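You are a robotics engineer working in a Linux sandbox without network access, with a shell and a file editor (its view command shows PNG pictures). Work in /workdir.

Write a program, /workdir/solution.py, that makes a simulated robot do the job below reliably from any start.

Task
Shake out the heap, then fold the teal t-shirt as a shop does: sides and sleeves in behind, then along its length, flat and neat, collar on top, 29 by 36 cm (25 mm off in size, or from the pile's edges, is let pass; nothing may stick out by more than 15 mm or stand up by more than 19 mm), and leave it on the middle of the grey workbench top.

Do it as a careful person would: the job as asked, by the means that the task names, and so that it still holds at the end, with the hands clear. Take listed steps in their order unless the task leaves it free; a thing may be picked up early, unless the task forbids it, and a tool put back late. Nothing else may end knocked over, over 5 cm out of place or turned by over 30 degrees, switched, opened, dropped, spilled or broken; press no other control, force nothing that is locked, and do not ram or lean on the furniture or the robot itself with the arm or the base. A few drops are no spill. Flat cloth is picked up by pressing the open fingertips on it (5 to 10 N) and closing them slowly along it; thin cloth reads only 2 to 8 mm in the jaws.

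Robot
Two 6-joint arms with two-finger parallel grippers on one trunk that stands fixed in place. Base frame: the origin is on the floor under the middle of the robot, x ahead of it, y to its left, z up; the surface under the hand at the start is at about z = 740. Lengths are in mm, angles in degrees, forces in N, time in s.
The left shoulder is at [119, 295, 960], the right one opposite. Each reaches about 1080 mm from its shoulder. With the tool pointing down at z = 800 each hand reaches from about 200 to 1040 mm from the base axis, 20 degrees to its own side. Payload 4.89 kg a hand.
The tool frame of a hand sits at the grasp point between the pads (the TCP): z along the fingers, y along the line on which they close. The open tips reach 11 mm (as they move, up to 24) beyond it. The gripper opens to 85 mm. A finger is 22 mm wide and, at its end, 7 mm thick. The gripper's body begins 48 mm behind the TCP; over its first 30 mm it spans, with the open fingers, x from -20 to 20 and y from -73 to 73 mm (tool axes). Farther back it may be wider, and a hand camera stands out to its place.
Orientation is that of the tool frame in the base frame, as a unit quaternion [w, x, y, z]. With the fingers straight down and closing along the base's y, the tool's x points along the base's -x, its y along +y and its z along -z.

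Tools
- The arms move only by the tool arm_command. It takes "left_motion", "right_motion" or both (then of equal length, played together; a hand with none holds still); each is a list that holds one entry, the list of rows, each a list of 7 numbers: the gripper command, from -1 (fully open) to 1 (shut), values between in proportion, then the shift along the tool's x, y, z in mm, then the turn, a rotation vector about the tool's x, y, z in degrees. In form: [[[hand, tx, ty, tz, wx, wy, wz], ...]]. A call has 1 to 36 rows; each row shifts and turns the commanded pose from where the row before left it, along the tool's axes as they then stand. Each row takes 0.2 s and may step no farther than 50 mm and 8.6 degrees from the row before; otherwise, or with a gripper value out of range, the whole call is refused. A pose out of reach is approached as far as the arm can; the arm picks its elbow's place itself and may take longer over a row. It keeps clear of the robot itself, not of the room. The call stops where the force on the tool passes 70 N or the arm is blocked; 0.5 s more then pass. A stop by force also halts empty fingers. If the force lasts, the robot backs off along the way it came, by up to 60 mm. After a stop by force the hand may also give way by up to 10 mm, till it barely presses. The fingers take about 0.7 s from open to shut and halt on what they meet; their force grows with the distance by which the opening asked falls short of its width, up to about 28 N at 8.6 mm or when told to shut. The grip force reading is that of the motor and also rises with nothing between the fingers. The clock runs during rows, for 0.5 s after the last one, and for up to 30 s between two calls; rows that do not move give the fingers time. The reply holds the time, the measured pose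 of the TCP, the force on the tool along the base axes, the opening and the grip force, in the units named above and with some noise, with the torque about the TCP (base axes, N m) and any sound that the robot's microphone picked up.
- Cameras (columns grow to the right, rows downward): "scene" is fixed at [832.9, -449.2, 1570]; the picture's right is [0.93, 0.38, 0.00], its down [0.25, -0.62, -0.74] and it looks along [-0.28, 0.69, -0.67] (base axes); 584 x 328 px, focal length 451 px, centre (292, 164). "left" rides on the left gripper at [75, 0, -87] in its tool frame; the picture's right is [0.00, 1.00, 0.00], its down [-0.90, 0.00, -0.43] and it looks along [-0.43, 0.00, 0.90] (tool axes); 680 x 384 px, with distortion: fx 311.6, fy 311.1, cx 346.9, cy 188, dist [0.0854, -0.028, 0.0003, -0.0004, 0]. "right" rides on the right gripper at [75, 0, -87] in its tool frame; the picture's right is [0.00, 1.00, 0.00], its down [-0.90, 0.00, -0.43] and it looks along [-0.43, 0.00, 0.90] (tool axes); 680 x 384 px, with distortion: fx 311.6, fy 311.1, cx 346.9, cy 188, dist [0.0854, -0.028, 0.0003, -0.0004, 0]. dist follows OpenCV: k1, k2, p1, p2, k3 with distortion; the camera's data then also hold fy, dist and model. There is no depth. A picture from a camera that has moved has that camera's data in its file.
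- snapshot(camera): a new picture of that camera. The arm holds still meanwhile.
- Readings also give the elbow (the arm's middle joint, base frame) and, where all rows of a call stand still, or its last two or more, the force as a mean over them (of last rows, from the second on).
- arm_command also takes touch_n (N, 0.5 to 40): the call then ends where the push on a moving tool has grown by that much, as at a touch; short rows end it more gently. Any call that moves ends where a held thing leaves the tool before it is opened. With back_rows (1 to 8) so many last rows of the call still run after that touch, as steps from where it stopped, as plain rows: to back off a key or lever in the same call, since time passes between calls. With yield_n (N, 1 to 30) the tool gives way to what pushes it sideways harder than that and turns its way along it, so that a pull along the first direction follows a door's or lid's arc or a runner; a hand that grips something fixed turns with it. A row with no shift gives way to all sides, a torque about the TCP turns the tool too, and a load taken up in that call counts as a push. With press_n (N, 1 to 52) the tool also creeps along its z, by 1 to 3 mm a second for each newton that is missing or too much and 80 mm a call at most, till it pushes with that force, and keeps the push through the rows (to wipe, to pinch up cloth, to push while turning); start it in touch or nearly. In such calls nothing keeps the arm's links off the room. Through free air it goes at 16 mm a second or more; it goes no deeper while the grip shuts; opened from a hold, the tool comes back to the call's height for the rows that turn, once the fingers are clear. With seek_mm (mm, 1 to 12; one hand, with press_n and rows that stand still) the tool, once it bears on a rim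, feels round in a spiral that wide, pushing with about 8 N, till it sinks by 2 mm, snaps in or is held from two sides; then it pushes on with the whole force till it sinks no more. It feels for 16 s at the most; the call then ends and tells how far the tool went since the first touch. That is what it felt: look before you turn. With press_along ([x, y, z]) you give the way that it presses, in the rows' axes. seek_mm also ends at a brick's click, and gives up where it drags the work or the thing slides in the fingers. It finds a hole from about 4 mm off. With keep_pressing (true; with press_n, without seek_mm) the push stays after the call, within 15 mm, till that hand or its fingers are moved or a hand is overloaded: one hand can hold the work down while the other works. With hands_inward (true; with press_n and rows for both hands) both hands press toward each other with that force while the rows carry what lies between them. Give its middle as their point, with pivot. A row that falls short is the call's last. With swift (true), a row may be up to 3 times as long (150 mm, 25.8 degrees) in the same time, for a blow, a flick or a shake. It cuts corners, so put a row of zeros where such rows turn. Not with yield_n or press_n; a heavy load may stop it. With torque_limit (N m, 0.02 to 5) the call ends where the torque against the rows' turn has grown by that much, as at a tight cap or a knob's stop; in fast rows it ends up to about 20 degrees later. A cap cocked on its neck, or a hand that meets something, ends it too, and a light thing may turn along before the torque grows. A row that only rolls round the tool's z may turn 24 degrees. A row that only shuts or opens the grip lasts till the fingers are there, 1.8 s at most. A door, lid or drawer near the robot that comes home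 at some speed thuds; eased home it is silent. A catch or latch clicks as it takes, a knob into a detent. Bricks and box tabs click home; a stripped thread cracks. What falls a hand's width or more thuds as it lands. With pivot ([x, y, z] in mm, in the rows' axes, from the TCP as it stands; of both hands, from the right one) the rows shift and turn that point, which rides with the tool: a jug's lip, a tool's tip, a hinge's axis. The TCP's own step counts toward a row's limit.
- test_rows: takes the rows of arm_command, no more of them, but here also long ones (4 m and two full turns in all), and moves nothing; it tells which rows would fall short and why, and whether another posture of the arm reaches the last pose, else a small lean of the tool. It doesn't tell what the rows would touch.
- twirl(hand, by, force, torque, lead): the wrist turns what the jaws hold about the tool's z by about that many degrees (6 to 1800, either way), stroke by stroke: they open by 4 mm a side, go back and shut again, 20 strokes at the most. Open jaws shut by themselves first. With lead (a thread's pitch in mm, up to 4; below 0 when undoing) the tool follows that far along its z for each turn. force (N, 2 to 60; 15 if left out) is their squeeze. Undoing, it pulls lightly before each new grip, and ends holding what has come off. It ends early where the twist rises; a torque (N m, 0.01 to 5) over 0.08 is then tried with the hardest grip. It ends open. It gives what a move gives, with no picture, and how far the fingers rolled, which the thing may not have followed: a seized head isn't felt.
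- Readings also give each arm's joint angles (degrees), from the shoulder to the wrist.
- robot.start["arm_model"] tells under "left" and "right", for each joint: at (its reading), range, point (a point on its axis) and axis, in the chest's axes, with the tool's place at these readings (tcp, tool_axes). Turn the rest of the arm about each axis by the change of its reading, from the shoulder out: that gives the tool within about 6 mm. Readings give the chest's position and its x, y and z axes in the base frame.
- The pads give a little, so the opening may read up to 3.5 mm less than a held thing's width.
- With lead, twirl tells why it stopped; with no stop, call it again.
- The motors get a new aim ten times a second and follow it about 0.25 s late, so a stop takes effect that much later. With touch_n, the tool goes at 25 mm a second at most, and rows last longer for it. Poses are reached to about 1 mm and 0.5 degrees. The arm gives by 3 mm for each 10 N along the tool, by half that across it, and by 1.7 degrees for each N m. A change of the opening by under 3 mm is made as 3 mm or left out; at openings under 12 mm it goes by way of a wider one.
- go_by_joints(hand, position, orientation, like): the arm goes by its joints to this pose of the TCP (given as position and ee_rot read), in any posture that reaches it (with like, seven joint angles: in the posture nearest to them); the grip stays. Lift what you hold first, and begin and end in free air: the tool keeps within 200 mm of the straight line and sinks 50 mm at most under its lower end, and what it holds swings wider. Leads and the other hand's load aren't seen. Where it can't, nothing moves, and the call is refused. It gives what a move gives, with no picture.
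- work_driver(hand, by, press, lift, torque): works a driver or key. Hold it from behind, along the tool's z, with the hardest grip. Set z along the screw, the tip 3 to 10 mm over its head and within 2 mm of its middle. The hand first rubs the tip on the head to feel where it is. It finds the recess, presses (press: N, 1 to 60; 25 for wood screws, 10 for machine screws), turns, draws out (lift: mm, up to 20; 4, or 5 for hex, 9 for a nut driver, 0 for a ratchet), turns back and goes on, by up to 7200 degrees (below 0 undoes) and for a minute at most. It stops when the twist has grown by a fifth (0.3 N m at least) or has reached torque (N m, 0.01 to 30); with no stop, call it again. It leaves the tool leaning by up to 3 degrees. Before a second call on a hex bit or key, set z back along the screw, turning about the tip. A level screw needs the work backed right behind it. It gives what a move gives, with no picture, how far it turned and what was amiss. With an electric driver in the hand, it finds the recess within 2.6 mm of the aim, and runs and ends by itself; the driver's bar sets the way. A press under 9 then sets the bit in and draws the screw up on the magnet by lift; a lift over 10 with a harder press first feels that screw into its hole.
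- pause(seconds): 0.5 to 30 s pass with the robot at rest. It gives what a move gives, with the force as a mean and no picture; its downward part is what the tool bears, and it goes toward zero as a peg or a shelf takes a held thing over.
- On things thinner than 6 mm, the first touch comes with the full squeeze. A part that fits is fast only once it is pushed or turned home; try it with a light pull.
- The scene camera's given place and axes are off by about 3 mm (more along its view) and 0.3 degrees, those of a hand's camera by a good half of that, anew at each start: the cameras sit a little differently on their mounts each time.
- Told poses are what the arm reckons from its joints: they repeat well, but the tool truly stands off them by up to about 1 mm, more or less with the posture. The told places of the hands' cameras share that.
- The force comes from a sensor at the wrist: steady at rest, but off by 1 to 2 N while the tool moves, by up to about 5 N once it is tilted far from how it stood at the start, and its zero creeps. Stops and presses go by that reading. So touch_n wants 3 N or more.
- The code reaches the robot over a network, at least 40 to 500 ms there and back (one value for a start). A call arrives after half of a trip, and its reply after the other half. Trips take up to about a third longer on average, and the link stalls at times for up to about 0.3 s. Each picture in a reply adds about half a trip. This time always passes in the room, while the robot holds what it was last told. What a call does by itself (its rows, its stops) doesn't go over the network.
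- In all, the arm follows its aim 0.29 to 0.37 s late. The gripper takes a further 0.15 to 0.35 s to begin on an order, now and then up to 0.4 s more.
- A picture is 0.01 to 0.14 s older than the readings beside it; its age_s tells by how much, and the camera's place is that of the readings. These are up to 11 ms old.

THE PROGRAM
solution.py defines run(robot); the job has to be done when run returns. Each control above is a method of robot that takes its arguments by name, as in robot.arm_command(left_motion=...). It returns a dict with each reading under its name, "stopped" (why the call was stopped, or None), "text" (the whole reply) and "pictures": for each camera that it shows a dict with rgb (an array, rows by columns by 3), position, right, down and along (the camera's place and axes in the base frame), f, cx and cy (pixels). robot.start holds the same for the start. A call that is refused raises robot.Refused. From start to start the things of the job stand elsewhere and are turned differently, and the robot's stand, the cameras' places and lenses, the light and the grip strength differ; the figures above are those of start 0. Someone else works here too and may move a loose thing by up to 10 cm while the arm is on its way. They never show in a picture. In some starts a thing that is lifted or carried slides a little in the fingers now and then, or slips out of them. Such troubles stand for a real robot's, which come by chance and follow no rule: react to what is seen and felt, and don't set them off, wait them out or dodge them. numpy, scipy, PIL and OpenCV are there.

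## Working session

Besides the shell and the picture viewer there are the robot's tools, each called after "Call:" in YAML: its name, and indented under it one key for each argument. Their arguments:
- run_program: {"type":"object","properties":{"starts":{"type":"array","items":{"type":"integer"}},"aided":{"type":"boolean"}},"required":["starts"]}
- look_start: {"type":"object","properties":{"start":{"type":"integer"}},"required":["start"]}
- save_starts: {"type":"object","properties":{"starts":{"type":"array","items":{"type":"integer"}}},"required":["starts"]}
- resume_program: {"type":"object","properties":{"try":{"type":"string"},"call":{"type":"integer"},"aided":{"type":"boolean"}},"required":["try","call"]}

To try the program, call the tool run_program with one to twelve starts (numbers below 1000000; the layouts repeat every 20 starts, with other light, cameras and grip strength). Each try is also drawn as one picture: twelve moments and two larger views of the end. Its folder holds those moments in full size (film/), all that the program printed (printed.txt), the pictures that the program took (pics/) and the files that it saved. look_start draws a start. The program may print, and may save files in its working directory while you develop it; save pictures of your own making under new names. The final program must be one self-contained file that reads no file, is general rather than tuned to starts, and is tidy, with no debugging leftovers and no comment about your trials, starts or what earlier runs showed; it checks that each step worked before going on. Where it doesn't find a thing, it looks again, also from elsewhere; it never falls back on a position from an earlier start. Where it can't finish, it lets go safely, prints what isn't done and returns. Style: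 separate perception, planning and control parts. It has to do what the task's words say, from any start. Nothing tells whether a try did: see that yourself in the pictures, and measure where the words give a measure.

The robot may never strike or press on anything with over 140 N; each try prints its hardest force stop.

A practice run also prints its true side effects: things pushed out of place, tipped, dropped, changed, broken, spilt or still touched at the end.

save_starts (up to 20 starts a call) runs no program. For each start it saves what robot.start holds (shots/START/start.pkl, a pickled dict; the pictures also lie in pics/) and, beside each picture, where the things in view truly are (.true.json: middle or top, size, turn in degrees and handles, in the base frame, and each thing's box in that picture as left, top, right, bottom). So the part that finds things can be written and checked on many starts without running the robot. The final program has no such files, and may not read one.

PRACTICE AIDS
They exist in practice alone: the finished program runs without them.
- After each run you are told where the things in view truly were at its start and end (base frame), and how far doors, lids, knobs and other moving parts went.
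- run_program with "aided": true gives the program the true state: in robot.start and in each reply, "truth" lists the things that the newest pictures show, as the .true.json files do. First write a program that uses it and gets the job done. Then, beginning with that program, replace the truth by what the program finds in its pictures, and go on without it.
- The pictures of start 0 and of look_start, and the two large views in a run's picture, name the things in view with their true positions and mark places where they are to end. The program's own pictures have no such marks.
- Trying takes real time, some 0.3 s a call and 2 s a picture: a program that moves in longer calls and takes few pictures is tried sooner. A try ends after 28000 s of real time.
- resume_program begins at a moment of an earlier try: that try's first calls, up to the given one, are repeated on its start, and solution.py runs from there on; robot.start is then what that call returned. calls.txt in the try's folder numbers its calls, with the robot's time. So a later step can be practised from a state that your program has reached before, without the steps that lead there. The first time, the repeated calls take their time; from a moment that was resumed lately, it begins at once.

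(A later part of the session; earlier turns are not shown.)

View /tmp/a.png

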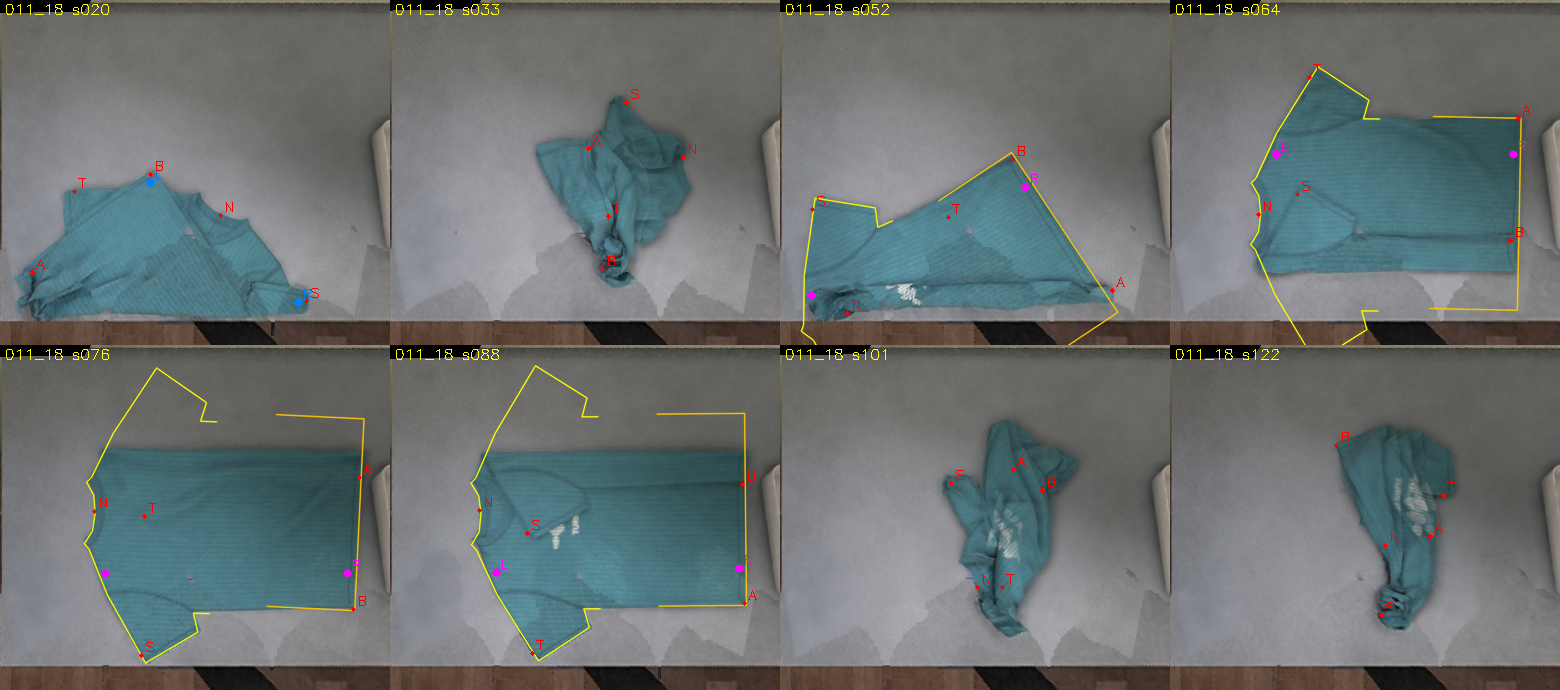

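```bash
cd /workdir/dev; wc -l parts/*.py e4.py; cat e4.py
```

```text
  135 parts/a_geometry.py
  155 parts/b_view.py
   70 parts/c_bench.py
   25 parts/d_tips.py
  180 parts/e_shirt.py
   29 parts/f_strip.py
  124 parts/k_poses.py
  147 parts/l_plan.py
   76 parts/m_control.py
  238 e4.py
 1179 total
from devlog import log
import os,re,pickle
START=int(re.findall(r'\d+',os.getcwd())[-1]) if 'start' in os.getcwd() else 0
VAR={20:dict(z=0,inset=123,fs=45),13:dict(z=1,inset=123,fs=30),14:dict(z=0,inset=105,fs=45),16:dict(z=1,inset=105,fs=80),7:dict(z=0,inset=123,fs=80),18:dict(z=0,inset=123,fs=30)}.get(START,dict(z=0,inset=123,fs=45))
class Mishap(Exception): pass
class Job:
    def __init__(s,robot):
        s.robot=robot; s.rig=Rig(robot); s.arms=s.rig.arms; s.npinch=START; s.tried=[]
    def poses(s): return {h:s.rig.pose(h) for h in HANDS}
    def travel(s,goal,opening=None):
        start=s.poses()
        return [{**{h:p if opening is None or h not in goal else [*p,opening] for h,p in stop.items()},'speed':140} for stop in route(s.arms,start,{**start,**goal})]
    def arrived(s,goal,within=15):
        short={h:round(norm(s.rig.pose(h)[:3]-p[:3])) for h,p in goal.items() if norm(s.rig.pose(h)[:3]-p[:3])>within}
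        if short: raise Mishap('fell short %s'%short)
    def survey(s):
        rig=s.rig; balls=robot_balls(rig.arms,rig.readings)
        guess=(rig.pose('left')[:2]+rig.pose('right')[:2])/2+vec(150,0)
        views=[]
        for cam,p in s.robot.start['pictures'].items():
            rig.gains[cam]=View(p,balls).grey_gains(guess,740); views.append(View(p,balls,rig.gains[cam]))
        c=GRID[PlanView(views,780).cloth()].mean(0)
        rig.move({**{h:camera_pose(rig.arms[h],vec(c[0]-110,c[1]+dy,1400),vec(c[0]+20,c[1]+dy,740),180) for h,dy in(('left',250),('right',-230))},'speed':130})
        views=[rig.view(cam) for cam in('left','right','scene')]
        plan=PlanView(views,740); s.bench=b=find_bench(plan,c); b.things=find_things(views,b)
        pickle.dump((b.near,b.far,b.right,b.left,b.top,b.things,rig.gains),open('bench.pkl','wb'))
        log('bench',np.round([b.near,b.far,b.right,b.left]),b.free_from())
        return Layout(PlanView(views,750),b)
    def look(s,height=5):
        rig,b=s.rig,s.bench; y=(b.free_from()+b.left)/2
        rig.move(*s.travel({h:camera_pose(rig.arms[h],vec(b.near+230,y+dy,1400),vec(b.near+340,y+dy,740),180) for h,dy in(('left',180),('right',-230))},PINCH_OPENING))
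        l=Layout(PlanView([rig.view(cam) for cam in(*HANDS,'scene')],b.top+height),b)
        if l.score: log('LOOK share %.2f score %.0f rival %.0f angle %.0f print %.0f'%(l.share,l.score,l.rival,l.whole.angle,l.print_area),' '.join('%s %.1f/%.1f'%(k,l.matched[k,-1],l.matched[k,1]) for k in SEAMS))
        return l
    def yaws(s): return {h:float(np.clip(s.rig.pose(h)[5],-70,100)) for h in HANDS}
    def holding(s,hands):
        lost=[h for h in hands if s.rig.width(h)<1.5]
        if lost: raise Mishap('slipped '+str(lost))
    def pinch(s,spots,opening=PINCH_OPENING,other={},skew=45,near_yaw=70,above=4):
        rig,b=s.rig,s.bench
        poses=pinch_poses(s.arms,b,spots,opening,near_yaw,skew)
        if poses is None: raise Mishap('unreachable pinch')
        s.npinch+=1; scheme=s.npinch%2
        log('pinch scheme',scheme,{h:p.round().tolist() for h,p in poses.items()})
        down={h:raised(p,above) for h,p in poses.items()}
        legs=s.travel({**{h:raised(p,70) for h,p in poses.items()},**other})
        for leg in legs: leg.update({h:[*leg[h],opening] for h in poses})
        rig.move(*legs,{**{h:raised(p,12) for h,p in down.items()},'speed':60},down)
        s.arrived(down)
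        for _ in range(3):
            if all(rig.force(h)[2]>2.5 for h in poses): break
            rig.move({**{h:raised(rig.pose(h),-0.5) for h in poses},'rows':2},press_n=7)
        rise=tip_depth(0)-tip_depth(opening); P={h:rig.pose(h) for h in poses}
        settle={**{h:raised(P[h],-0.4) for h in P},'rows':2}
        if scheme:
            rig.move(settle,{**{h:[*raised(P[h],rise),15] for h in P},'rows':4},press_n=7)
            rig.move({**{h:[*raised(rig.pose(h),2),SHUT] for h in P},'rows':3})
        else:
            rig.move(settle,{**{h:[*raised(P[h],rise),SHUT] for h in P},'rows':4},press_n=7)
            weak=[h for h in P if rig.readings[h+'_grasp_force']<12]
            if weak and s.npinch%4==0:
                log('regrip',weak)
                rig.move({**{h:[*raised(rig.pose(h),1),14] for h in weak},'rows':3},{**{h:[*raised(rig.pose(h),1.5),SHUT] for h in weak},'rows':3})
        s.holding(poses)
    def release(s,hands,opening=35):
        rig=s.rig; P={h:rig.pose(h) for h in hands}
        rig.move({**{h:[*raised(p,3),opening] for h,p in P.items()},'rows':4},{**{h:raised(p,40) for h,p in P.items()},'rows':2},{**{h:air_poses(s.arms,{h:p[:3]+vec(0,0,120)},{h:p[5]},norm(p[3:5]))[h] for h,p in P.items()},'rows':2})
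    def line(s,x,z,ys,yaws,least=0):
        return air_poses(s.arms,{h:vec(x,ys[h],z) for h in HANDS},yaws,least)
    def lift(s,hands,h=60):
        return {**{k:raised(s.rig.pose(k),h) for k in hands},'speed':60}
    def set_down(s):
        rig,b=s.rig,s.bench
        held=[h for h in HANDS if rig.jaws[h]<5 and rig.width(h)>1.5]
        up=air_poses(s.arms,{h:rig.pose(h)[:3]*(1,1,0)+vec(0,0,max(rig.pose(h)[2],b.top+(420 if held else 120))) for h in HANDS},{h:rig.pose(h)[5] for h in HANDS})
        rig.move({**{h:[*up[h],SHUT if h in held else PINCH_OPENING] for h in HANDS},'speed':90})
        if not held: return
        yaws=s.yaws(); middle=b.free_from()+300
        ys={'left':middle+200,'right':middle-200} if len(held)==2 else {'left':middle+50,'right':middle-450} if held==['left'] else {'left':middle+500,'right':middle}
        rig.move(*s.travel(s.line(480,1520,ys,yaws,25)),{**s.line(b.near+430,1450,ys,yaws,25),'speed':100},{**{h:p for h,p in s.line(b.near+400,1250,ys,yaws).items() if h in held},'speed':100},{**{h:p for h,p in s.line(b.near+130,b.top+60,ys,yaws).items() if h in held},'speed':100})
        s.release(held)
    def shake_out(s,spots):
        rig,b=s.rig,s.bench; R=s.arms['right']
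        one=lambda p,yaw,least=0:air_poses(s.arms,{'left':p},{'left':yaw},least)['left']
        s.pinch(spots,other=air_poses(s.arms,{'right':vec(450,min(b.free_from()-250,spots['left'].point[1]-450),1150)},{'right':120}),above=6,skew=90)
        T=vec(max(b.near+170,500),b.free_from()+190)
        here=rig.pose('left'); yaw=float(np.clip(here[5],-90,90))
        top=one(vec(*T,1640),yaw,40); mid=one(vec(*((T+here[:2])/2),1150),(yaw+here[5])/2,10)
        eye=camera_pose(R,vec(T[0]-80,T[1]-450,1180),vec(*T,1000),90)
        low=raised(top,-220)
        rig.move(s.lift(['left'],50),{'left':mid,'speed':120},{'left':top,'right':eye,'speed':130},*[{'left':p,'speed':140} for p in(low,top,low,top)],{'left':top,'rows':2})
        s.holding(['left'])
        z=lowest_height(rig.view('right'),top[:2]); hand=rig.pose('left')[:3]
        length=900 if z is not None and z<b.top+20 else float(np.clip(hand[2]-z if z is not None else 700,450,900)); log('hang length',length,'z',z)
        start=one(vec(*T,min(b.top+length,hand[2])),yaw,20)
        end=one(vec(T[0],T[1]+min(520,length),max(b.top+100,b.top+length-420)),yaw,10)
        eye=camera_pose(R,vec(T[0]-60,T[1]-120,b.top+400),vec(T[0],T[1]+20,b.top),90)
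        rig.move({'left':start,'speed':100},{'left':end,'right':eye,'speed':80})
        s.holding(['left'])
        plan=PlanView([rig.view('right')],b.top+6)
        s.pinch({'right':tip_spot(plan.cloth()&b.area(),vec(0,-1))},above=5,skew=90)
        s.spread(length-90)
    def stretch(s,x,z,middle,gap,yaws):
        """lift, bring the hands side by side, part them till the cloth is taut"""
        rig=s.rig; goal=s.line(x,z,{'left':middle+gap/2,'right':middle-gap/2},yaws,20)
        P=s.poses(); up={h:raised(p,70) for h,p in P.items()}
        swing=wrap(bearing(P['left'][:2]-P['right'][:2])-90); legs=[]
        if abs(swing)>40:
            half={h:(up[h]+goal[h])/2 for h in HANDS}; c=(half['left'][:3]+half['right'][:3])/2
            span=(norm(P['left'][:2]-P['right'][:2])+gap)/2
            legs=[{**air_poses(s.arms,{h:c+vec(*heading(90+swing/2),0)*span/2*s.arms[h].side for h in HANDS},{h:half[h][5] for h in HANDS},10),'speed':120}]
        rig.move({**up,'speed':60},*legs,{**goal,'speed':120})
        s.holding(HANDS); s.arrived(goal,40)
        for k in range(3):
            P=s.poses()
            if rig.move({**air_poses(s.arms,{h:p[:3]+vec(0,80*s.arms[h].side,0) for h,p in P.items()},yaws,20),'speed':5},touch_n=4.5): break
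            if min(abs(rig.force(h)[1]) for h in HANDS)>2.5: break
        s.holding(HANDS)
        gap=rig.pose('left')[1]-rig.pose('right')[1]; log('taut',gap)
        return gap
    def lay_near(s,ys,yaws,depth,exact):
        """shake, swing the cloth out and draw it down towards the robot"""
        rig,b=s.rig,s.bench; at=lambda x,z,least=0:s.line(x,z,ys,yaws,least)
        z=b.top+depth; hi,lo=at(480,z+250,30),at(480,z+100,30)
        out=at(b.near+205+depth,z+30,20)['right'][0]
        xe=max(b.near+60,440 if exact else 360)
        out=min(out,xe+depth+20); log('lay near from',out,'to',xe)
        rig.move(*[{**p,'speed':140} for p in(hi,lo,hi,lo,hi)],{**hi,'rows':1},{**at(out,z+170,30),'speed':145},{**at(out,z+20,20),'speed':145},{**at(out*0.55+xe*0.45,b.top+0.48*depth),'speed':145},{**at(xe+30,b.top+60),'speed':90},{**at(xe,b.top+36),'speed':30})
        s.holding(HANDS); s.release(HANDS)
    def spread(s,gap):
        rig,b=s.rig,s.bench; yaws=s.yaws(); middle=(b.free_from()+b.left)/2
        gap=s.stretch(480,1420,min(middle,330),gap,yaws)-10
        middle=min(middle,b.free_from()+100+gap/2)
        s.lay_near({'left':middle+gap/2,'right':middle-gap/2},yaws,540,False)
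    def farthest(s,y,yaw,most=32):
        for x in range(1100,400,-5):
            if air_pose(s.arms['right'],vec(x,y,s.bench.top+35),yaw,most=most) is not None: return x
    def lay_away(s,ys,yaws,depth):
        rig,b=s.rig,s.bench; at=lambda x,z,least=0:s.line(x,z,ys,yaws,least)
        xf=min(815+0.3*max(0,b.near-300),s.farthest(ys['right'],yaws['right'],20))
        xs=max(255,min(xf-depth-70,b.near-30),b.near-90); z0=b.top+depth+60
        hi,lo=at(max(xs,400),z0+130,10),at(max(xs,400),z0-10,10)
        z1=b.top+min(depth+25,xf-xs-20); log('lay away from',xs,'to',xf)
        rig.move(*[{**p,'speed':140} for p in(hi,lo,hi,lo)],{**at(xs,z0),'speed':50},{**at(xs,z1),'speed':80},{**at((xs+xf)/2,(z1+b.top+50)/2),'speed':100},{**at(xf-40,b.top+60),'speed':100},{**at(xf,b.top+36),'speed':25})
        s.holding(HANDS); s.release(HANDS)
    def lay_z(s,ys,yaws,depth):
        rig,b=s.rig,s.bench; at=lambda x,z,least=0:s.line(x,b.top+24+z,ys,yaws,least)
        xe=max(b.near+75,460); xs=max(400,xe-20)
        hi,lo=at(xs,depth+170,10),at(xs,depth+30,10); log('lay Z to',xe)
        rig.move(*[{**p,'speed':140} for p in(hi,lo,hi,lo)],{**lo,'rows':3},{**at(xs+30,depth),'speed':40},{**at(xe+424,230),'speed':60},{**at(xe+424,230),'rows':2})
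        rig.view('scene')
        rig.move({**at(xe+295,250),'speed':45},{**at(xe+150,195),'speed':45},{**at(xe+50,90),'speed':45},{**at(xe+10,30),'speed':30},{**at(xe,14),'speed':30})
        s.holding(HANDS); s.release(HANDS)
    def relay(s,layout,hold,face_up):
        rig,b=s.rig,s.bench
        beyond,depth,flap_near=overhangs(layout,hold)
        log('HOLD',hold.side,hold.on_line,{h:layout.whole.own(p.point).round().tolist() for h,p in hold.spots.items()},'face up',face_up,'over',round(beyond),round(depth),flap_near)
        s.pinch(hold.spots)
        gap=norm(hold.spots['left'].point-hold.spots['right'].point); yaws=s.yaws(); yr=b.free_from()+max(beyond,25)-(12 if hold.on_line else -15)
        gap=s.stretch(460,b.top+depth+100,yr+gap/2+15,gap+(0 if hold.on_line else -40),yaws)-(18 if hold.on_line else 10)
        ys={'right':yr,'left':yr+gap}
        if not hold.on_line: s.lay_near(ys,yaws,min(depth,560),False)
        elif flap_near!=face_up: s.lay_away(ys,yaws,depth)
        elif VAR['z'] and face_up: s.lay_z(ys,yaws,depth); return 'z'
        else: s.lay_near(ys,yaws,depth,True)
    def carry(s,tips,speeds):
        path=carry_poses(s.arms,s.poses(),tips)
        if path is None: raise Mishap('no carry')
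        for p in path: log('   ',{h:q.round().tolist() for h,q in p.items()},round(clearance(s.arms,p)))
        return [{**p,'speed':v} for p,v in zip(path,speeds)]
    def tuck(s,layout,side,spots):
        rig,b=s.rig,s.bench; log('TUCK',side,{h:layout.whole.own(p.point).round().tolist() for h,p in spots.items()})
        s.pinch(spots)
        inward=side*layout.whole.axes[0]; along=unit(spots['left'].point-spots['right'].point)
        steps=[(8,30,0),(40,90,8),(130,190,20),(215,240,20),(200,215,20),(110,110,20),(35,40,16),(19,14,12)]
        tips=[{h:vec(*(spots[h].point+inward*d+along*s.arms[h].side*e/2),b.top+z) for h in HANDS} for d,z,e in steps]
        legs=s.carry(tips,[40,45,45,45,30,45,45,20])
        rig.move(*legs[:4]); s.holding(HANDS); rig.view('scene')
        rig.move(*legs[4:]); s.holding(HANDS); s.release(HANDS)
    def fold_length(s,strip):
        rig,b=s.rig,s.bench; p=strip.place; v=strip.top-350
        own={side:vec(strip.side_at(side,v)-side*(145-VAR['inset']),v) for side in(-1,1)}
        sides=dict(zip(HANDS,sorted(own,key=lambda k:-p.at(*own[k])[0])))
        spots={h:Spot(p.at(*own[k]),p.angle) for h,k in sides.items()}
        log('LENGTH',VAR,{k:o.round().tolist() for k,o in own.items()})
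        s.pinch(spots,opening=48,near_yaw=0,above=12)
        goal=vec(b.near+360,max(b.middle[1],b.free_from()+240))
        for back in range(0,200,15):
            u1,v1=p.own(goal+vec(-back,0)); v1-=172; va=v1+385
            steps=[(0,v+3,35),(0,v+(va-v)*0.1,100),(0.1,v+(va-v)*0.55,250),(0.6,va,352),(1,va,352),(1,va-60,310),(1,va-200,170),(1,va-325,60),(1,v1+20,30),(1,v1,24)]
            tips=[{h:vec(*p.at(own[k][0]+k*min(z/20,5)+u1*share,w),b.top+z) for h,k in sides.items()} for share,w,z in steps]
            path=carry_poses(s.arms,s.poses(),tips)
            if path and max(norm(q[3:5]) for q in path[-1].values())<25: break
        f=VAR['fs']; legs=s.carry(tips,[35,45,45,45,30,f,f,f,30,20])
        rig.move(*legs[:5]); s.holding(HANDS); rig.view('scene'); rig.view('right')
        rig.move(*legs[5:]); s.holding(HANDS); rig.view('scene'); s.release(HANDS,30)
    def inspect(s,o):
        rig,b=s.rig,s.bench; c=o.middle
        rig.move(*s.travel({'left':camera_pose(s.arms['left'],vec(c[0]-150,c[1]+330,b.top+200),vec(*c,b.top),-65),'right':camera_pose(s.arms['right'],vec(c[0]-150,c[1]-330,b.top+220),vec(*c,b.top),65)},OPEN))
        rig.view('left'); rig.view('right')
    def measure(s,layout,angle,name):
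        o=Oblong(layout.mask,angle); log(name,'width %.0f length %.0f out %.0f angle %.0f'%(o.width,o.length,o.sticks_out,o.place.angle),o.middle.round(),'sides',np.ptp(o.sides,axis=1),'print',layout.print_area); return o
    def run(s):
        layout=s.survey(); attempt=0; unseen=0; strip=None
        for rnd in range(8):
            spots=None; did=None
            try:
                log('ROUND',rnd)
                if layout.share<0.03: return print('no cloth')
                side=folded_side(layout) if rnd else None
                second=side and second_side_spots(layout,side)
                hold=choose_side_hold(layout,s.arms,s.tried) if layout.known and rnd else None
                if second and is_new(second,s.tried) and pinch_poses(s.arms,s.bench,second):
                    spots=second; s.tuck(layout,side,second); did='z'
                elif hold:
                    face_up=layout.print_area>200; unseen=0 if face_up or not hold.on_line else unseen+1
                    spots=hold.spots; did=s.relay(layout,hold,face_up or unseen==2)
                else:
                    spots=choose_tips(layout,s.arms,s.tried) if layout.share>0.3 and rnd else None
                    if spots: log('TIPS'); s.pinch(spots,skew=90); s.spread(norm(spots['left'].point-spots['right'].point)-40)
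                    else: attempt+=1; s.shake_out(choose_tip(layout,s.arms,attempt-1))
                s.tried=[]
            except Mishap as e:
                log('MISHAP',e); did=None
                if spots: s.tried.append(spots)
                s.set_down()
            before=layout; layout=s.look(10 if did else 5)
            if did and layout.share>0.3:
                up=before.whole.up if side else vec(0,np.sign(before.whole.up@(hold.spots['left'].point-hold.spots['right'].point)))
                strip=s.measure(layout,bearing(up),'STRIP')
                if 240<strip.width<340 and strip.length>600: break
                strip=None
        if strip is None: return print('not ready')
        try: s.fold_length(strip)
        except Mishap as e: log('MISHAP',e); s.set_down()
        layout=s.look(18); s.inspect(s.measure(layout,strip.place.angle,'PILE'))
def run(robot):
    Job(Logged(robot)).run()
```

```bash
cd /workdir/dev; cat parts/m_control.py parts/k_poses.py
```

```text
# =============================================================================
# Control: moving the hands and taking pictures
# =============================================================================

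class Rig:
    """The robot as the job uses it: poses in the base frame in, readings out."""

    def __init__(self, robot):
        self.robot = robot
        self.readings = robot.start
        chest = np.array(robot.start["chest position"], float)
        self.arms = {hand: Arm(hand, robot.start["arm_model"][hand], chest) for hand in HANDS}
        self.jaws = {hand: min(OPEN, self.width(hand)) for hand in HANDS}
        self.gains = {}

    def width(self, hand):
        return self.readings[hand + "_width"]

    def force(self, hand):
        return np.array(self.readings[hand + "_wrist_force"], float)

    def pose(self, hand):
        w, x, y, z = self.readings[hand + "_ee_rot"]
        lean, yaw = lean_and_yaw(Rotation.from_quat([x, y, z, w]).as_matrix())
        pose = vec(*self.readings[hand + "_position"], *lean, yaw)
        roll = self.arms[hand].side * self.readings[hand + "_joint angles"][6]
        pose[5] += 360 * round((roll - self.arms[hand].links(pose)[2]) / 360)
        return pose

    def view(self, camera):
        picture = self.robot.snapshot(camera=camera)["pictures"][camera]
        return View(picture, robot_balls(self.arms, self.readings), self.gains.get(camera, 1.0))

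    def move(self, *legs, **options):
        """Play legs in turn. A leg maps hands to a pose, or to a pose and a jaw opening;
        "speed" (mm a row) or "rows" set its pace, "ease" spreads the jaws' move over it."""
        hands = [hand for hand in HANDS if any(hand in leg for leg in legs)]
        now = {hand: np.append(self.pose(hand), self.jaws[hand]) for hand in hands}
        tracks = {hand: [] for hand in hands}
        swift = any(leg.get("speed", 45) > 48 for leg in legs)
        for leg in legs:
            goal = {hand: np.append(leg.get(hand, []), now[hand][len(leg.get(hand, [])):]) for hand in hands}
            count = leg.get("rows", 1)
            for hand in hands:
                change = goal[hand] - now[hand]
                count = max(count, int(np.ceil(norm(change[:3]) / leg.get("speed", 45))),
                            int(np.ceil(np.hypot(norm(change[3:5]), change[5]) / (20 if swift else 6.6))))
            for hand in hands:
                for step in range(1, count + 1):
                    state = now[hand] + (goal[hand] - now[hand]) * step / count
                    state[6] = state[6] if leg.get("ease") else goal[hand][6]
                    tracks[hand].append(state)
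            now = goal
        return self.play(tracks, **({"swift": True} if swift else {}), **options)

    def play(self, tracks, **options):
        """Run equally long tracks of states (pose and jaw opening); tells why they stopped early, if so."""
        length = len(next(iter(tracks.values())))
        for first in range(0, length, 36):
            motions = {}
            for hand, track in tracks.items():
                last, rows = self.pose(hand), []
                for state in track[first:first + 36]:
                    axes = tool_axes(last)
                    spin = Rotation.from_matrix(axes.T @ tool_axes(state)).as_rotvec(degrees=True)
                    rows.append([float(np.clip(1 - 2 * state[6] / OPEN, -1, 1)),
                                 *(axes.T @ (state[:3] - last[:3])).tolist(), *spin.tolist()])
                    last = state
                motions[hand + "_motion"] = [rows]
                self.jaws[hand] = float(last[6])
            self.readings = self.robot.arm_command(**motions, **options)
            if self.readings["stopped"]:
                return self.readings["stopped"]
        return None


# =============================================================================
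# Planning: poses that the arms can reach
# =============================================================================

class OutOfReach(Exception):
    pass


def raised(pose, height):
    return pose + vec(0, 0, height, 0, 0, 0)


def air_pose(arm, point, yaw, lean=(0.0, 0.0), most=110):
    """A pose at this point that leans as asked, or outwards or inwards from that as the reach demands."""
    outwards = unit(np.asarray(point[:2]) - arm.base[:2])
    for extra in [*range(0, most + 1, 4), *range(-4, -61, -4)]:
        pose = vec(*point, *(outwards * extra + lean), yaw)
        if arm.reaches(pose, 16):
            return pose
    return None


def air_poses(arms, points, yaws, least=0.0):
    """Poses for the hands at these points, all drawn towards the robot by the same step until they are in reach."""
    shift = vec(0, 0, 0)
    for _ in range(80):
        poses = {hand: air_pose(arms[hand], point + shift, yaws[hand], least * unit((point - arms[hand].base)[:2]))
                 for hand, point in points.items()}
        stuck = [hand for hand, pose in poses.items() if pose is None]
        if not stuck:
            return poses
        arm = arms[stuck[0]]
        home = arm.base + vec(450, -arm.side * 100, 200) - points[stuck[0]] - shift
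        shift += 10 * unit(home * (1, 1 if len(points) == 1 else 0.2, 1))
    raise OutOfReach("no pose within reach")


def arm_balls(arm, pose):
    chain, share = arm.chain(pose), np.linspace(0, 1, 8)[:, None]
    return np.vstack([np.column_stack([a + (b - a) * share, np.full(8, radius)])
                      for a, b, radius in zip(chain[:-1], chain[1:], (105, 105, 52, 45, 45, 48, 35))])


def gap_between(left, right):
    return float(np.min(spatial.distance.cdist(left[:, :3], right[:, :3]) - left[:, 3:] - right[:, 3]))


def clearance(arms, poses):
    """The smallest gap between the two arms at these poses."""
    return gap_between(*(arm_balls(arms[hand], poses[hand]) for hand in HANDS))


def route(arms, start, goal):
    """Waypoints from these poses to those on which the arms keep apart: together, in turn, or by a step back."""
    def least_gap(stops):
        legs = zip([start, *stops], stops)
        return min(clearance(arms, {hand: a[hand] + (b[hand] - a[hand]) * t for hand in HANDS})
                   for a, b in legs for t in (0.15, 0.3, 0.45, 0.6, 0.8))

    back = {**start, **air_poses(arms, {"right": start["right"][:3] + vec(-30, -260, 70)}, {"right": start["right"][5]})}
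    options = [[goal], [{**start, "right": goal["right"]}, goal], [{**start, "left": goal["left"]}, goal],
               [back, {**back, "left": goal["left"]}, goal]]
    return max(options, key=lambda stops: min(least_gap(stops), 40))


def carry_poses(arms, start, tips):
    """Poses that take the shut fingertips of both hands through these points, leaning as little as reach and room
    allow; None if there are none."""
    leans = [vec(0, 0)] + [heading(way) * angle for way in range(0, 360, 45) for angle in (10, 20, 30, 42, 55, 70)]
    best = [(0.0, [start])]
    for points in tips:
        choices = []
        for hand in HANDS:
            room = points[hand][2] - min(step[hand][2] for step in tips)
            poses = [tip_pose(points[hand], lean, start[hand][5], SHUT) for lean in leans if norm(lean) < 43 + room / 3]
            choices.append([(pose, arm_balls(arms[hand], pose)) for pose in poses if arms[hand].reaches(pose, 16)])
        pairs = sorted(((norm(left[3:5]) + norm(right[3:5]) + 4 * max(0.0, 35 - gap_between(left_balls, right_balls)),
                         {"left": left, "right": right})
                        for left, left_balls in choices[0] for right, right_balls in choices[1]), key=lambda p: p[0])
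        if not pairs:
            return None
        best = [min(((total + cost + sum(norm((poses[hand] - path[-1][hand])[3:5]) ** 2 for hand in HANDS) / 30,
                      path + [poses]) for total, path in best), key=lambda entry: entry[0])
                for cost, poses in pairs[:40]]
    return min(best, key=lambda entry: entry[0])[1][1:]


def camera_pose(arm, eye, target, yaw):
    """A pose from which the hand's camera looks at the target, from the eye or as near as the arm gets."""
    eye = np.array(eye, float)
    for _ in range(60):
        along = unit(target - eye)
        for twist in (0, -15, 15, -30, 30):
            top = vec(*-heading(yaw + twist), 0)
            top = unit(top - along * (top @ along))
            axes = np.column_stack([top, np.cross(along, top), along]) @ turn([0, CAMERA_PITCH, 0])
            lean, spin = lean_and_yaw(axes)
            pose = vec(*(eye - axes @ CAMERA_AT), *lean, yaw + wrap(spin - yaw))
            if arm.reaches(pose):
                return pose
        eye += 15 * unit(arm.base + vec(400, -arm.side * 150, 300) - eye)
    raise OutOfReach("no view within reach")


def tip_pose(point, lean, yaw, opening):
    """The pose that puts the lowest part of the fingertips at this point."""
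    pose = vec(*point, *lean, yaw)
    axes = tool_axes(pose)
    pose[:3] -= axes[:, 2] * tip_depth(opening)
    pose[2] += 11 * abs(axes[2, 0])
    return pose


def pinch_choices(arm, point, closing, opening, near_yaw, most_skew):
    """Yields (cost, pose) with both fingertips on the point: upright and closing along this bearing come first."""
    options = [(abs(skew) + abs(lean) + abs(yaw - near_yaw) / 10, lean, yaw)
               for skew in range(-most_skew, most_skew + 1, 15) for lean in (-45, -36, -28, -20, -10, 0, 10, 20, 28, 35)
               for yaw in wrap(closing - 90 + skew, 180) + vec(-180, 0, 180) if abs(yaw - arm.azimuth(point)) < 190]
    for cost, lean, yaw in sorted(options) if norm(point[:2] - arm.base[:2]) < 1060 else []:
        pose = tip_pose(point, heading(yaw) * lean, yaw, opening)
        if arm.reaches(pose) and arm.reaches(raised(pose, 70)):
            yield cost, pose
```

```bash
cd /workdir/dev; cat parts/l_plan.py parts/f_strip.py parts/a_geometry.py; cat devlog.py build.py
```

```text
# =============================================================================
# Planning: where to take hold of the shirt
# =============================================================================

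PILE_WIDTH, PILE_LENGTH = 290.0, 360.0
FOLD_U = PILE_WIDTH / 2 + 3
PINCH_OPENING = 45.0
Spot = namedtuple("Spot", "point closing")
Hold = namedtuple("Hold", "spots side on_line")


def tip_spot(mask, direction):
    point, inwards = tip_towards(mask, unit(direction))
    return Spot(point, inwards + 90)


def end_spot(layout, place, u, v, way, within=22.0):
    """A spot just inside the shirt's top edge (way 1) or hem (way -1), if the edge is where it should be."""
    off = layout.edge_along(place.at(u, v), way * place.up, within)
    return None if off is None else Spot(place.at(u, v + way * (off - 20)), place.angle + 90)


def top_spots(layout, side):
    """Spots at the collar end of one side, as (cost, spot, on the fold line)."""
    place, matched, spots = layout.top, layout.matched, []
    sure = matched["shoulder", side] + matched["neck", side] + 0.5 * matched["cuff", side]
    for cost, u in ((0.0, FOLD_U), (1.5, NECK_SIDE[0] + 15)):
        spot = end_spot(layout, place, side * u, shoulder_height(u), 1)
        if spot and sure > 0.6:
            spots.append((cost + max(0.0, 2 - sure), spot, u == FOLD_U))
    tip = tip_spot(layout.mask, side * layout.whole.axes[0] + 0.8 * layout.whole.up)
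    u, v = layout.whole.own(tip.point)
    if v > 400 and side * u > 60:
        spots.append((5 - matched["cuff", side], tip, False))
    return spots


def hem_spots(layout, side):
    """Spots at the hem of one side, as (cost, spot, on the fold line)."""
    place, matched, spots = layout.bottom, layout.matched, []
    spot = end_spot(layout, place, side * FOLD_U, 0, -1)
    if spot and matched["hem", side] > 0.6 and matched["side", side] > 0.5:
        spots.append((2 - matched["hem", side] - matched["side", side], spot, True))
    tip = tip_spot(layout.mask, 0.7 * side * layout.whole.axes[0] - layout.whole.up)
    u, v = layout.whole.own(tip.point)
    if v < 220 and side * u > 0:
        spots.append((1.2 + norm(vec(side * u, v) - HEM_CORNER) / 150, tip, False))
    return spots


def pinch_poses(arms, bench, spots, opening=PINCH_OPENING, near_yaw=70, most_skew=45):
    """The best poses for pinching these spots at once; None if the hands cannot get there."""
    for count in (1, 45):
        choices = []
        for hand, spot in spots.items():
            found = pinch_choices(arms[hand], vec(*spot.point, bench.top), spot.closing, opening, near_yaw, most_skew)
            choices.append([(cost, pose, [arm_balls(arms[hand], raised(pose, height)) for height in (0, 70)])
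                            for cost, pose in islice(found, count)])
            if not choices[-1]:
                return None
        for pair in sorted(product(*choices), key=lambda pair: sum(choice[0] for choice in pair)):
            if len(pair) < 2 or all(gap_between(*balls) > 18 for balls in zip(pair[0][2], pair[1][2])):
                return {hand: choice[1] for hand, choice in zip(spots, pair)}
    return None


def is_new(spots, tried):
    return not any(all(norm(spot.point - old[hand].point) < 25 for hand, spot in spots.items() if hand in old)
                   for old in tried if old.keys() == spots.keys())


def choose_side_hold(layout, arms, tried):
    """The best hold along a side of the shirt, one hand at each end; None if there is none within reach."""
    options = []
    for side in (1, -1):
        for (top_cost, top, top_on), (hem_cost, hem, hem_on) in product(top_spots(layout, side), hem_spots(layout, side)):
            for left, right in ((top, hem), (hem, top)):
                spots = {"left": left, "right": right}
                poses = is_new(spots, tried) and pinch_poses(arms, layout.bench, spots)
                swing = abs(wrap(bearing(left.point - right.point) - 90))
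                if poses and swing < 125:
                    lean = max(norm(pose[3:5]) for pose in poses.values())
                    cost = top_cost + hem_cost + lean / 40 + swing / 120 + 0.2 * (left is top)
                    options.append((cost, Hold(spots, side, top_on and hem_on)))
    return min(options, key=lambda option: option[0])[1] if options else None


def overhangs(layout, hold):
    """How far the shirt will reach beyond the right hand and down from the line between the hands, and whether
    its narrow part will hang on the robot's side."""
    right, left = (layout.whole.own(hold.spots[hand].point) for hand in ("right", "left"))
    along = unit(right - left)
    across = (WHOLE.points - right) @ left_of(along)
    flap_near = hold.side * layout.whole.axes[0] @ left_of(hold.spots["left"].point - hold.spots["right"].point) > 0
    return min(110.0, float(np.max((WHOLE.points - right) @ along))), float(np.abs(across).max()), bool(flap_near)


def choose_tips(layout, arms, tried):
    """Two neighbouring tips of a half-spread shirt for the two hands; None if it has none within reach."""
    hull = to_base(cv2.convexHull(cv2.findNonZero(layout.mask.astype(np.uint8)))[:, 0])
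    gaps = spatial.distance.cdist(hull, hull)
    ends = hull[list(np.unravel_index(np.argmax(gaps), gaps.shape))]
    aside = (hull - ends[0]) @ left_of(unit(ends[1] - ends[0]))
    if np.abs(aside).max() < 170:
        return None
    third = tip_spot(layout.mask, left_of(unit(ends[1] - ends[0])) * np.sign(aside[np.argmax(np.abs(aside))]))
    for end, other in sorted((ends, ends[::-1]), key=lambda pair: pair[0][1]):
        tip = tip_spot(layout.mask, end - other)
        for spots in ({"left": third, "right": tip}, {"left": tip, "right": third}):
            if (norm(tip.point - third.point) > 280 and is_new(spots, tried)
                    and pinch_poses(arms, layout.bench, spots, most_skew=90)):
                return spots
    return None


def choose_tip(layout, arms, attempt):
    """A tip that sticks far out of the heap and that the left hand reaches; another one at each attempt."""
    cloth = GRID[layout.mask]
    middle = cloth.mean(0)
    first = bearing(cloth[np.argmax(np.linalg.norm(cloth - middle, axis=1))] - middle)
    for step in range(attempt, attempt + 12):
        spots = {"left": tip_spot(layout.mask & layout.bench.area(12), heading(first + 137 * step))}
        if pinch_poses(arms, layout.bench, spots, most_skew=90):
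            return spots
    raise OutOfReach("the shirt lies out of reach")


def folded_side(layout):
    """The side (1 or -1) that is folded in on its line while the other lies flat and the print shows; else None."""
    for side in (1, -1):
        edge = layout.side_edge(side, PILE_WIDTH / 2)
        if (layout.known and layout.print_area > 2500 and layout.side_is_flat(-side) and len(edge) > 11
                and np.abs(np.polyval(np.polyfit(*edge.T, 1), [0, 640]) - PILE_WIDTH / 2).max() < 25):
            return side
    return None


def second_side_spots(layout, side):
    """Spots at shoulder and hem that lie one pile's width from the folded side; None if an edge is astray."""
    line = np.polyfit(*layout.side_edge(side, PILE_WIDTH / 2).T, 1)
    spots = []
    for place, way, v in ((layout.top, 1, shoulder_height(FOLD_U)), (layout.bottom, -1, 0.0)):
        u = place.own(layout.whole.at(side * (np.polyval(line, v) - PILE_WIDTH - 5), v))[0]
        spots.append(end_spot(layout, place, u, shoulder_height(u) if way > 0 else 0, way))
    return None if None in spots else dict(zip(HANDS, sorted(spots, key=lambda spot: -spot.point[1])))


class Oblong:
    """The folded shirt measured as an oblong whose length runs near a given bearing."""

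    def __init__(self, mask, angle):
        u, v = np.arange(-330, 331, 2.0), np.arange(-480, 481, 2.0)
        grid = np.stack(np.meshgrid(u, v), -1)
        self.place = Placement(GRID[mask].mean(0), angle)
        for _ in range(3):
            inside = sample(mask, self.place.origin + grid @ self.place.axes) > 0.5
            rows = np.flatnonzero(inside.sum(1) > 0.6 * inside.sum(1).max())[8:-8]
            low = u[inside[rows].argmax(1)] - 1
            high = u[len(u) - 1 - inside[rows, ::-1].argmax(1)] + 1
            slope, middle = theilslopes((low + high)[::4] / 2, v[rows][::4])[:2]
            measured, self.place = self.place, Placement(self.place.at(middle, 0),
                                                         self.place.angle - np.degrees(np.arctan(slope)))
        self.place, self.heights, self.sides = measured, v[rows], np.array([low, high])
        columns = np.flatnonzero(np.abs(u) < 110)
        self.bottom = float(np.median(v[inside[:, columns].argmax(0)])) - 1
        self.top = float(np.percentile(v[len(v) - 1 - inside[::-1, columns].argmax(0)], 93)) + 1
        self.width, self.length = float(np.median(high - low)), self.top - self.bottom
        own = self.place.own(GRID[mask])
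        self.sticks_out = float(max(np.abs(own[:, 0]).max() - self.width / 2, self.bottom - own[:, 1].min(),
                                    own[:, 1].max() - self.top))
        self.middle = self.place.at(0, (self.top + self.bottom) / 2)

    def side_at(self, side, v):
        return float(np.median(self.sides[int(side > 0), np.abs(self.heights - v) < 40]))
from collections import namedtuple
from itertools import islice, product

import cv2
import numpy as np
from scipy import ndimage, spatial
from scipy.spatial.transform import Rotation
from scipy.stats import theilslopes

HANDS = ("left", "right")
OPEN, SHUT = 85.0, 0.0
CAMERA_AT = np.array([75.0, 0.0, -87.0])
CAMERA_PITCH = 25.5


# =============================================================================
# Geometry and kinematics
# =============================================================================
# A pose is [x, y, z, lean_x, lean_y, yaw]: the TCP, the horizontal way in which
# the fingers lean from straight down (its length is the angle) and the turn
# about the vertical. At yaw 0 the jaws close along y, camera towards the robot.

def vec(*values):
    return np.array(values, float)


def norm(v):
    return float(np.linalg.norm(v))


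def unit(v):
    return np.asarray(v, float) / max(norm(v), 1e-9)


def heading(degrees):
    return vec(np.cos(np.radians(degrees)), np.sin(np.radians(degrees)))


def bearing(v):
    return float(np.degrees(np.arctan2(v[1], v[0])))


def wrap(angle, period=360.0):
    return (angle + period / 2) % period - period / 2


def left_of(v):
    return vec(-v[1], v[0])


def cross(a, b):
    return vec(a[1] * b[2] - a[2] * b[1], a[2] * b[0] - a[0] * b[2], a[0] * b[1] - a[1] * b[0])


def turn(rotvec_degrees):
    return cv2.Rodrigues(np.radians(np.asarray(rotvec_degrees, float)))[0]


def tool_axes(pose):
    return turn([pose[4], -pose[3], 0]) @ turn([0, 0, pose[5]]) @ np.diag([-1.0, 1.0, -1.0])


def lean_and_yaw(axes):
    z = axes[:, 2]
    lean = unit(z[:2]) * np.degrees(np.arccos(np.clip(-z[2], -1, 1)))
    upright = turn([lean[1], -lean[0], 0]).T @ axes
    return lean, bearing(-upright[:2, 0])


def tip_depth(opening):
    """How far the fingertips reach beyond the TCP at this opening."""
    return float(np.sqrt(57.15 ** 2 - (opening / 2 - 5.4) ** 2) - 32.9)


class Arm:
    """The kinematics of one arm, from the robot's own model of it."""

    def __init__(self, hand, model, chest):
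        self.side = 1.0 if hand == "left" else -1.0
        self.at = np.array(model["at"], float)
        self.points = np.array(model["point"], float) + chest
        self.axes = np.array(model["axis"], float)
        self.tcp = np.array(model["tcp"], float) + chest
        self.base = self.points[0]
        p, across = self.points, self.axes[1]
        self.upper, self.fore = norm(cross(p[3] - p[1], across)), norm(cross(p[4] - p[3], across))
        self.span = self.upper + self.fore
        self.offset = abs((p[5] - p[0]) @ across)
        self.wrist = abs((p[6] - p[5]) @ self.axes[5])
        self.tool = norm(self.tcp - p[5] - self.axes[5] * ((p[6] - p[5]) @ self.axes[5]))

    def azimuth(self, point):
        """The bearing of the arm's plane when its wrist stands over this point."""
        d = np.asarray(point[:2]) - self.base[:2]
        return bearing(d) + self.side * np.degrees(np.arcsin(min(1.0, self.offset / norm(d))))

    def links(self, pose):
        """The two wrist centres and the roll joint's angle at this pose."""
        axes = tool_axes(pose)
        outer = pose[:3] - self.tool * axes[:, 2]
        azimuth = self.azimuth(outer)
        across = vec(*heading(azimuth + 90), 0)
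        forward = unit(cross(axes[:, 2], across))
        inner = outer - self.wrist * forward + self.side * self.offset * across
        roll = np.degrees(np.arctan2(axes[:, 0] @ cross(axes[:, 2], forward), -axes[:, 0] @ forward))
        return inner, outer, roll + 360 * round((pose[5] - azimuth - roll) / 360), abs(axes[:, 2] @ across)

    def reaches(self, pose, spare=12.0):
        inner, outer, roll, skew = self.links(pose)
        return (215 < norm(inner - self.base) < self.span - spare and abs(roll) < 171 and skew < 0.93
                and norm((outer - self.base)[:2]) > 290)

    def chain(self, pose):
        """Points along the arm at this pose: shoulder, elbow (both sides), wrists, knuckle, TCP, camera."""
        inner, outer = self.links(pose)[:2]
        axes, across = tool_axes(pose), vec(*heading(self.azimuth(outer) + 90), 0)
        far = min(norm(inner - self.base), self.span - 1)
        ahead = unit(inner - self.base)
        along = (far ** 2 + self.upper ** 2 - self.fore ** 2) / (2 * far)
        elbow = self.base + ahead * along + cross(ahead, across) * np.sqrt(max(self.upper ** 2 - along ** 2, 0))
        aside = -self.side * self.offset * across
        return np.array([self.base + aside, elbow + aside, elbow, inner, inner + aside, outer,
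                         pose[:3] - 70 * axes[:, 2], pose[:3] + axes @ CAMERA_AT])

    def skeleton(self, angles):
        """Points along the arm, from its base to the TCP, at these joint angles."""
        points, axes = np.vstack([self.points, self.tcp]), self.axes.copy()
        for i, change in enumerate(np.array(angles) - self.at):
            rotation = turn(axes[i] * change)
            points[i + 1:] = (points[i + 1:] - points[i]) @ rotation.T + points[i]
            axes[i + 1:] = axes[i + 1:] @ rotation.T
        across = axes[1]
        elbow = points[3] + across * ((points[1] - points[3]) @ across)
        knuckle = points[5] + axes[5] * ((points[6] - points[5]) @ axes[5])
        return np.array([points[0], points[1], elbow, points[3], points[4], points[5], knuckle, points[7]])
"""Development only: wraps the robot to log calls, pictures and truth."""
import time,pickle,numpy as np
class Logged:
    def __init__(s,robot):
        s._r=robot; s.Refused=robot.Refused; s.t0=time.time(); s.n=0; s.k=0
        s.start=dict(robot.start); s.last=s.start; s.truth=s.start.get('truth')
        if 'arm_model' not in s.start:
            s.start['arm_model']=pickle.load(open('/workdir/shots/0/start.pkl','rb'))['arm_model']
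    def shirt(s):
        sh=[t for t in (s.truth or []) if 'shirt' in t['name']]
        return sh[0] if sh else None
    def __getattr__(s,name):
        f=getattr(s._r,name)
        def g(**kw):
            t=time.time(); r=f(**kw); s.k+=1
            if r.get('truth'): s.truth=r['truth']
            if name=='snapshot':
                cam=kw['camera']
                pickle.dump(dict(pic=r['pictures'][cam],truth=r.get('truth'),state={k:v for k,v in s.last.items() if k not in('pictures','text')},cam=cam),open('s%03d_%s.pkl'%(s.k,cam),'wb'))
                sh=s.shirt()
                log('  #%d snap'%s.k,cam,'' if not sh or not r.get('truth') else 'oc %s neck %s open %.2f top %d'%(np.array(sh['own_corners'],int).tolist(),np.array(sh['neck'],int).tolist(),sh['lies_open'],sh['top_z']))
            elif 'time' in r:
                hs=[h for h in('left','right') if h+'_motion' in kw]
                log('  #%d [%4.0f +%.0f] t=%.1f (+%.1f, %s rows)'%(s.k,time.time()-s.t0,time.time()-t,r['time'],r['time']-s.last.get('time',0),len(kw[hs[0]+'_motion'][0]) if hs else name),{k:v for k,v in kw.items() if 'motion' not in k} or '',*['%s %s F%s w%.1f g%.0f'%(h[0].upper(),np.round(r[h+'_position']).astype(int).tolist(),r[h+'_wrist_force'],r[h+'_width'],r[h+'_grasp_force']) for h in hs],r['stopped'] or '',*[l for l in r['text'].split('\n') if not l.startswith(('left_','right_','time','chest','left joints','right joints','stopped'))])
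                s.last=r
            return r
        return g
def log(*a):
    with open('log.txt','a') as f: print(*a,file=f)
"""build.py EXP : solution.py = parts + experiment file (development build)"""
import sys,glob
src=''.join(open(f).read() for f in sorted(glob.glob('/workdir/dev/parts/*.py')))
open('/workdir/dev/sol.py','w').write(src)
if len(sys.argv)>1:
    src+='\n\nimport sys; sys.path.insert(0,"/workdir/dev")\nfrom devlog import Logged\n'+open(sys.argv[1]).read()
    open('/workdir/solution.py','w').write(src)
```

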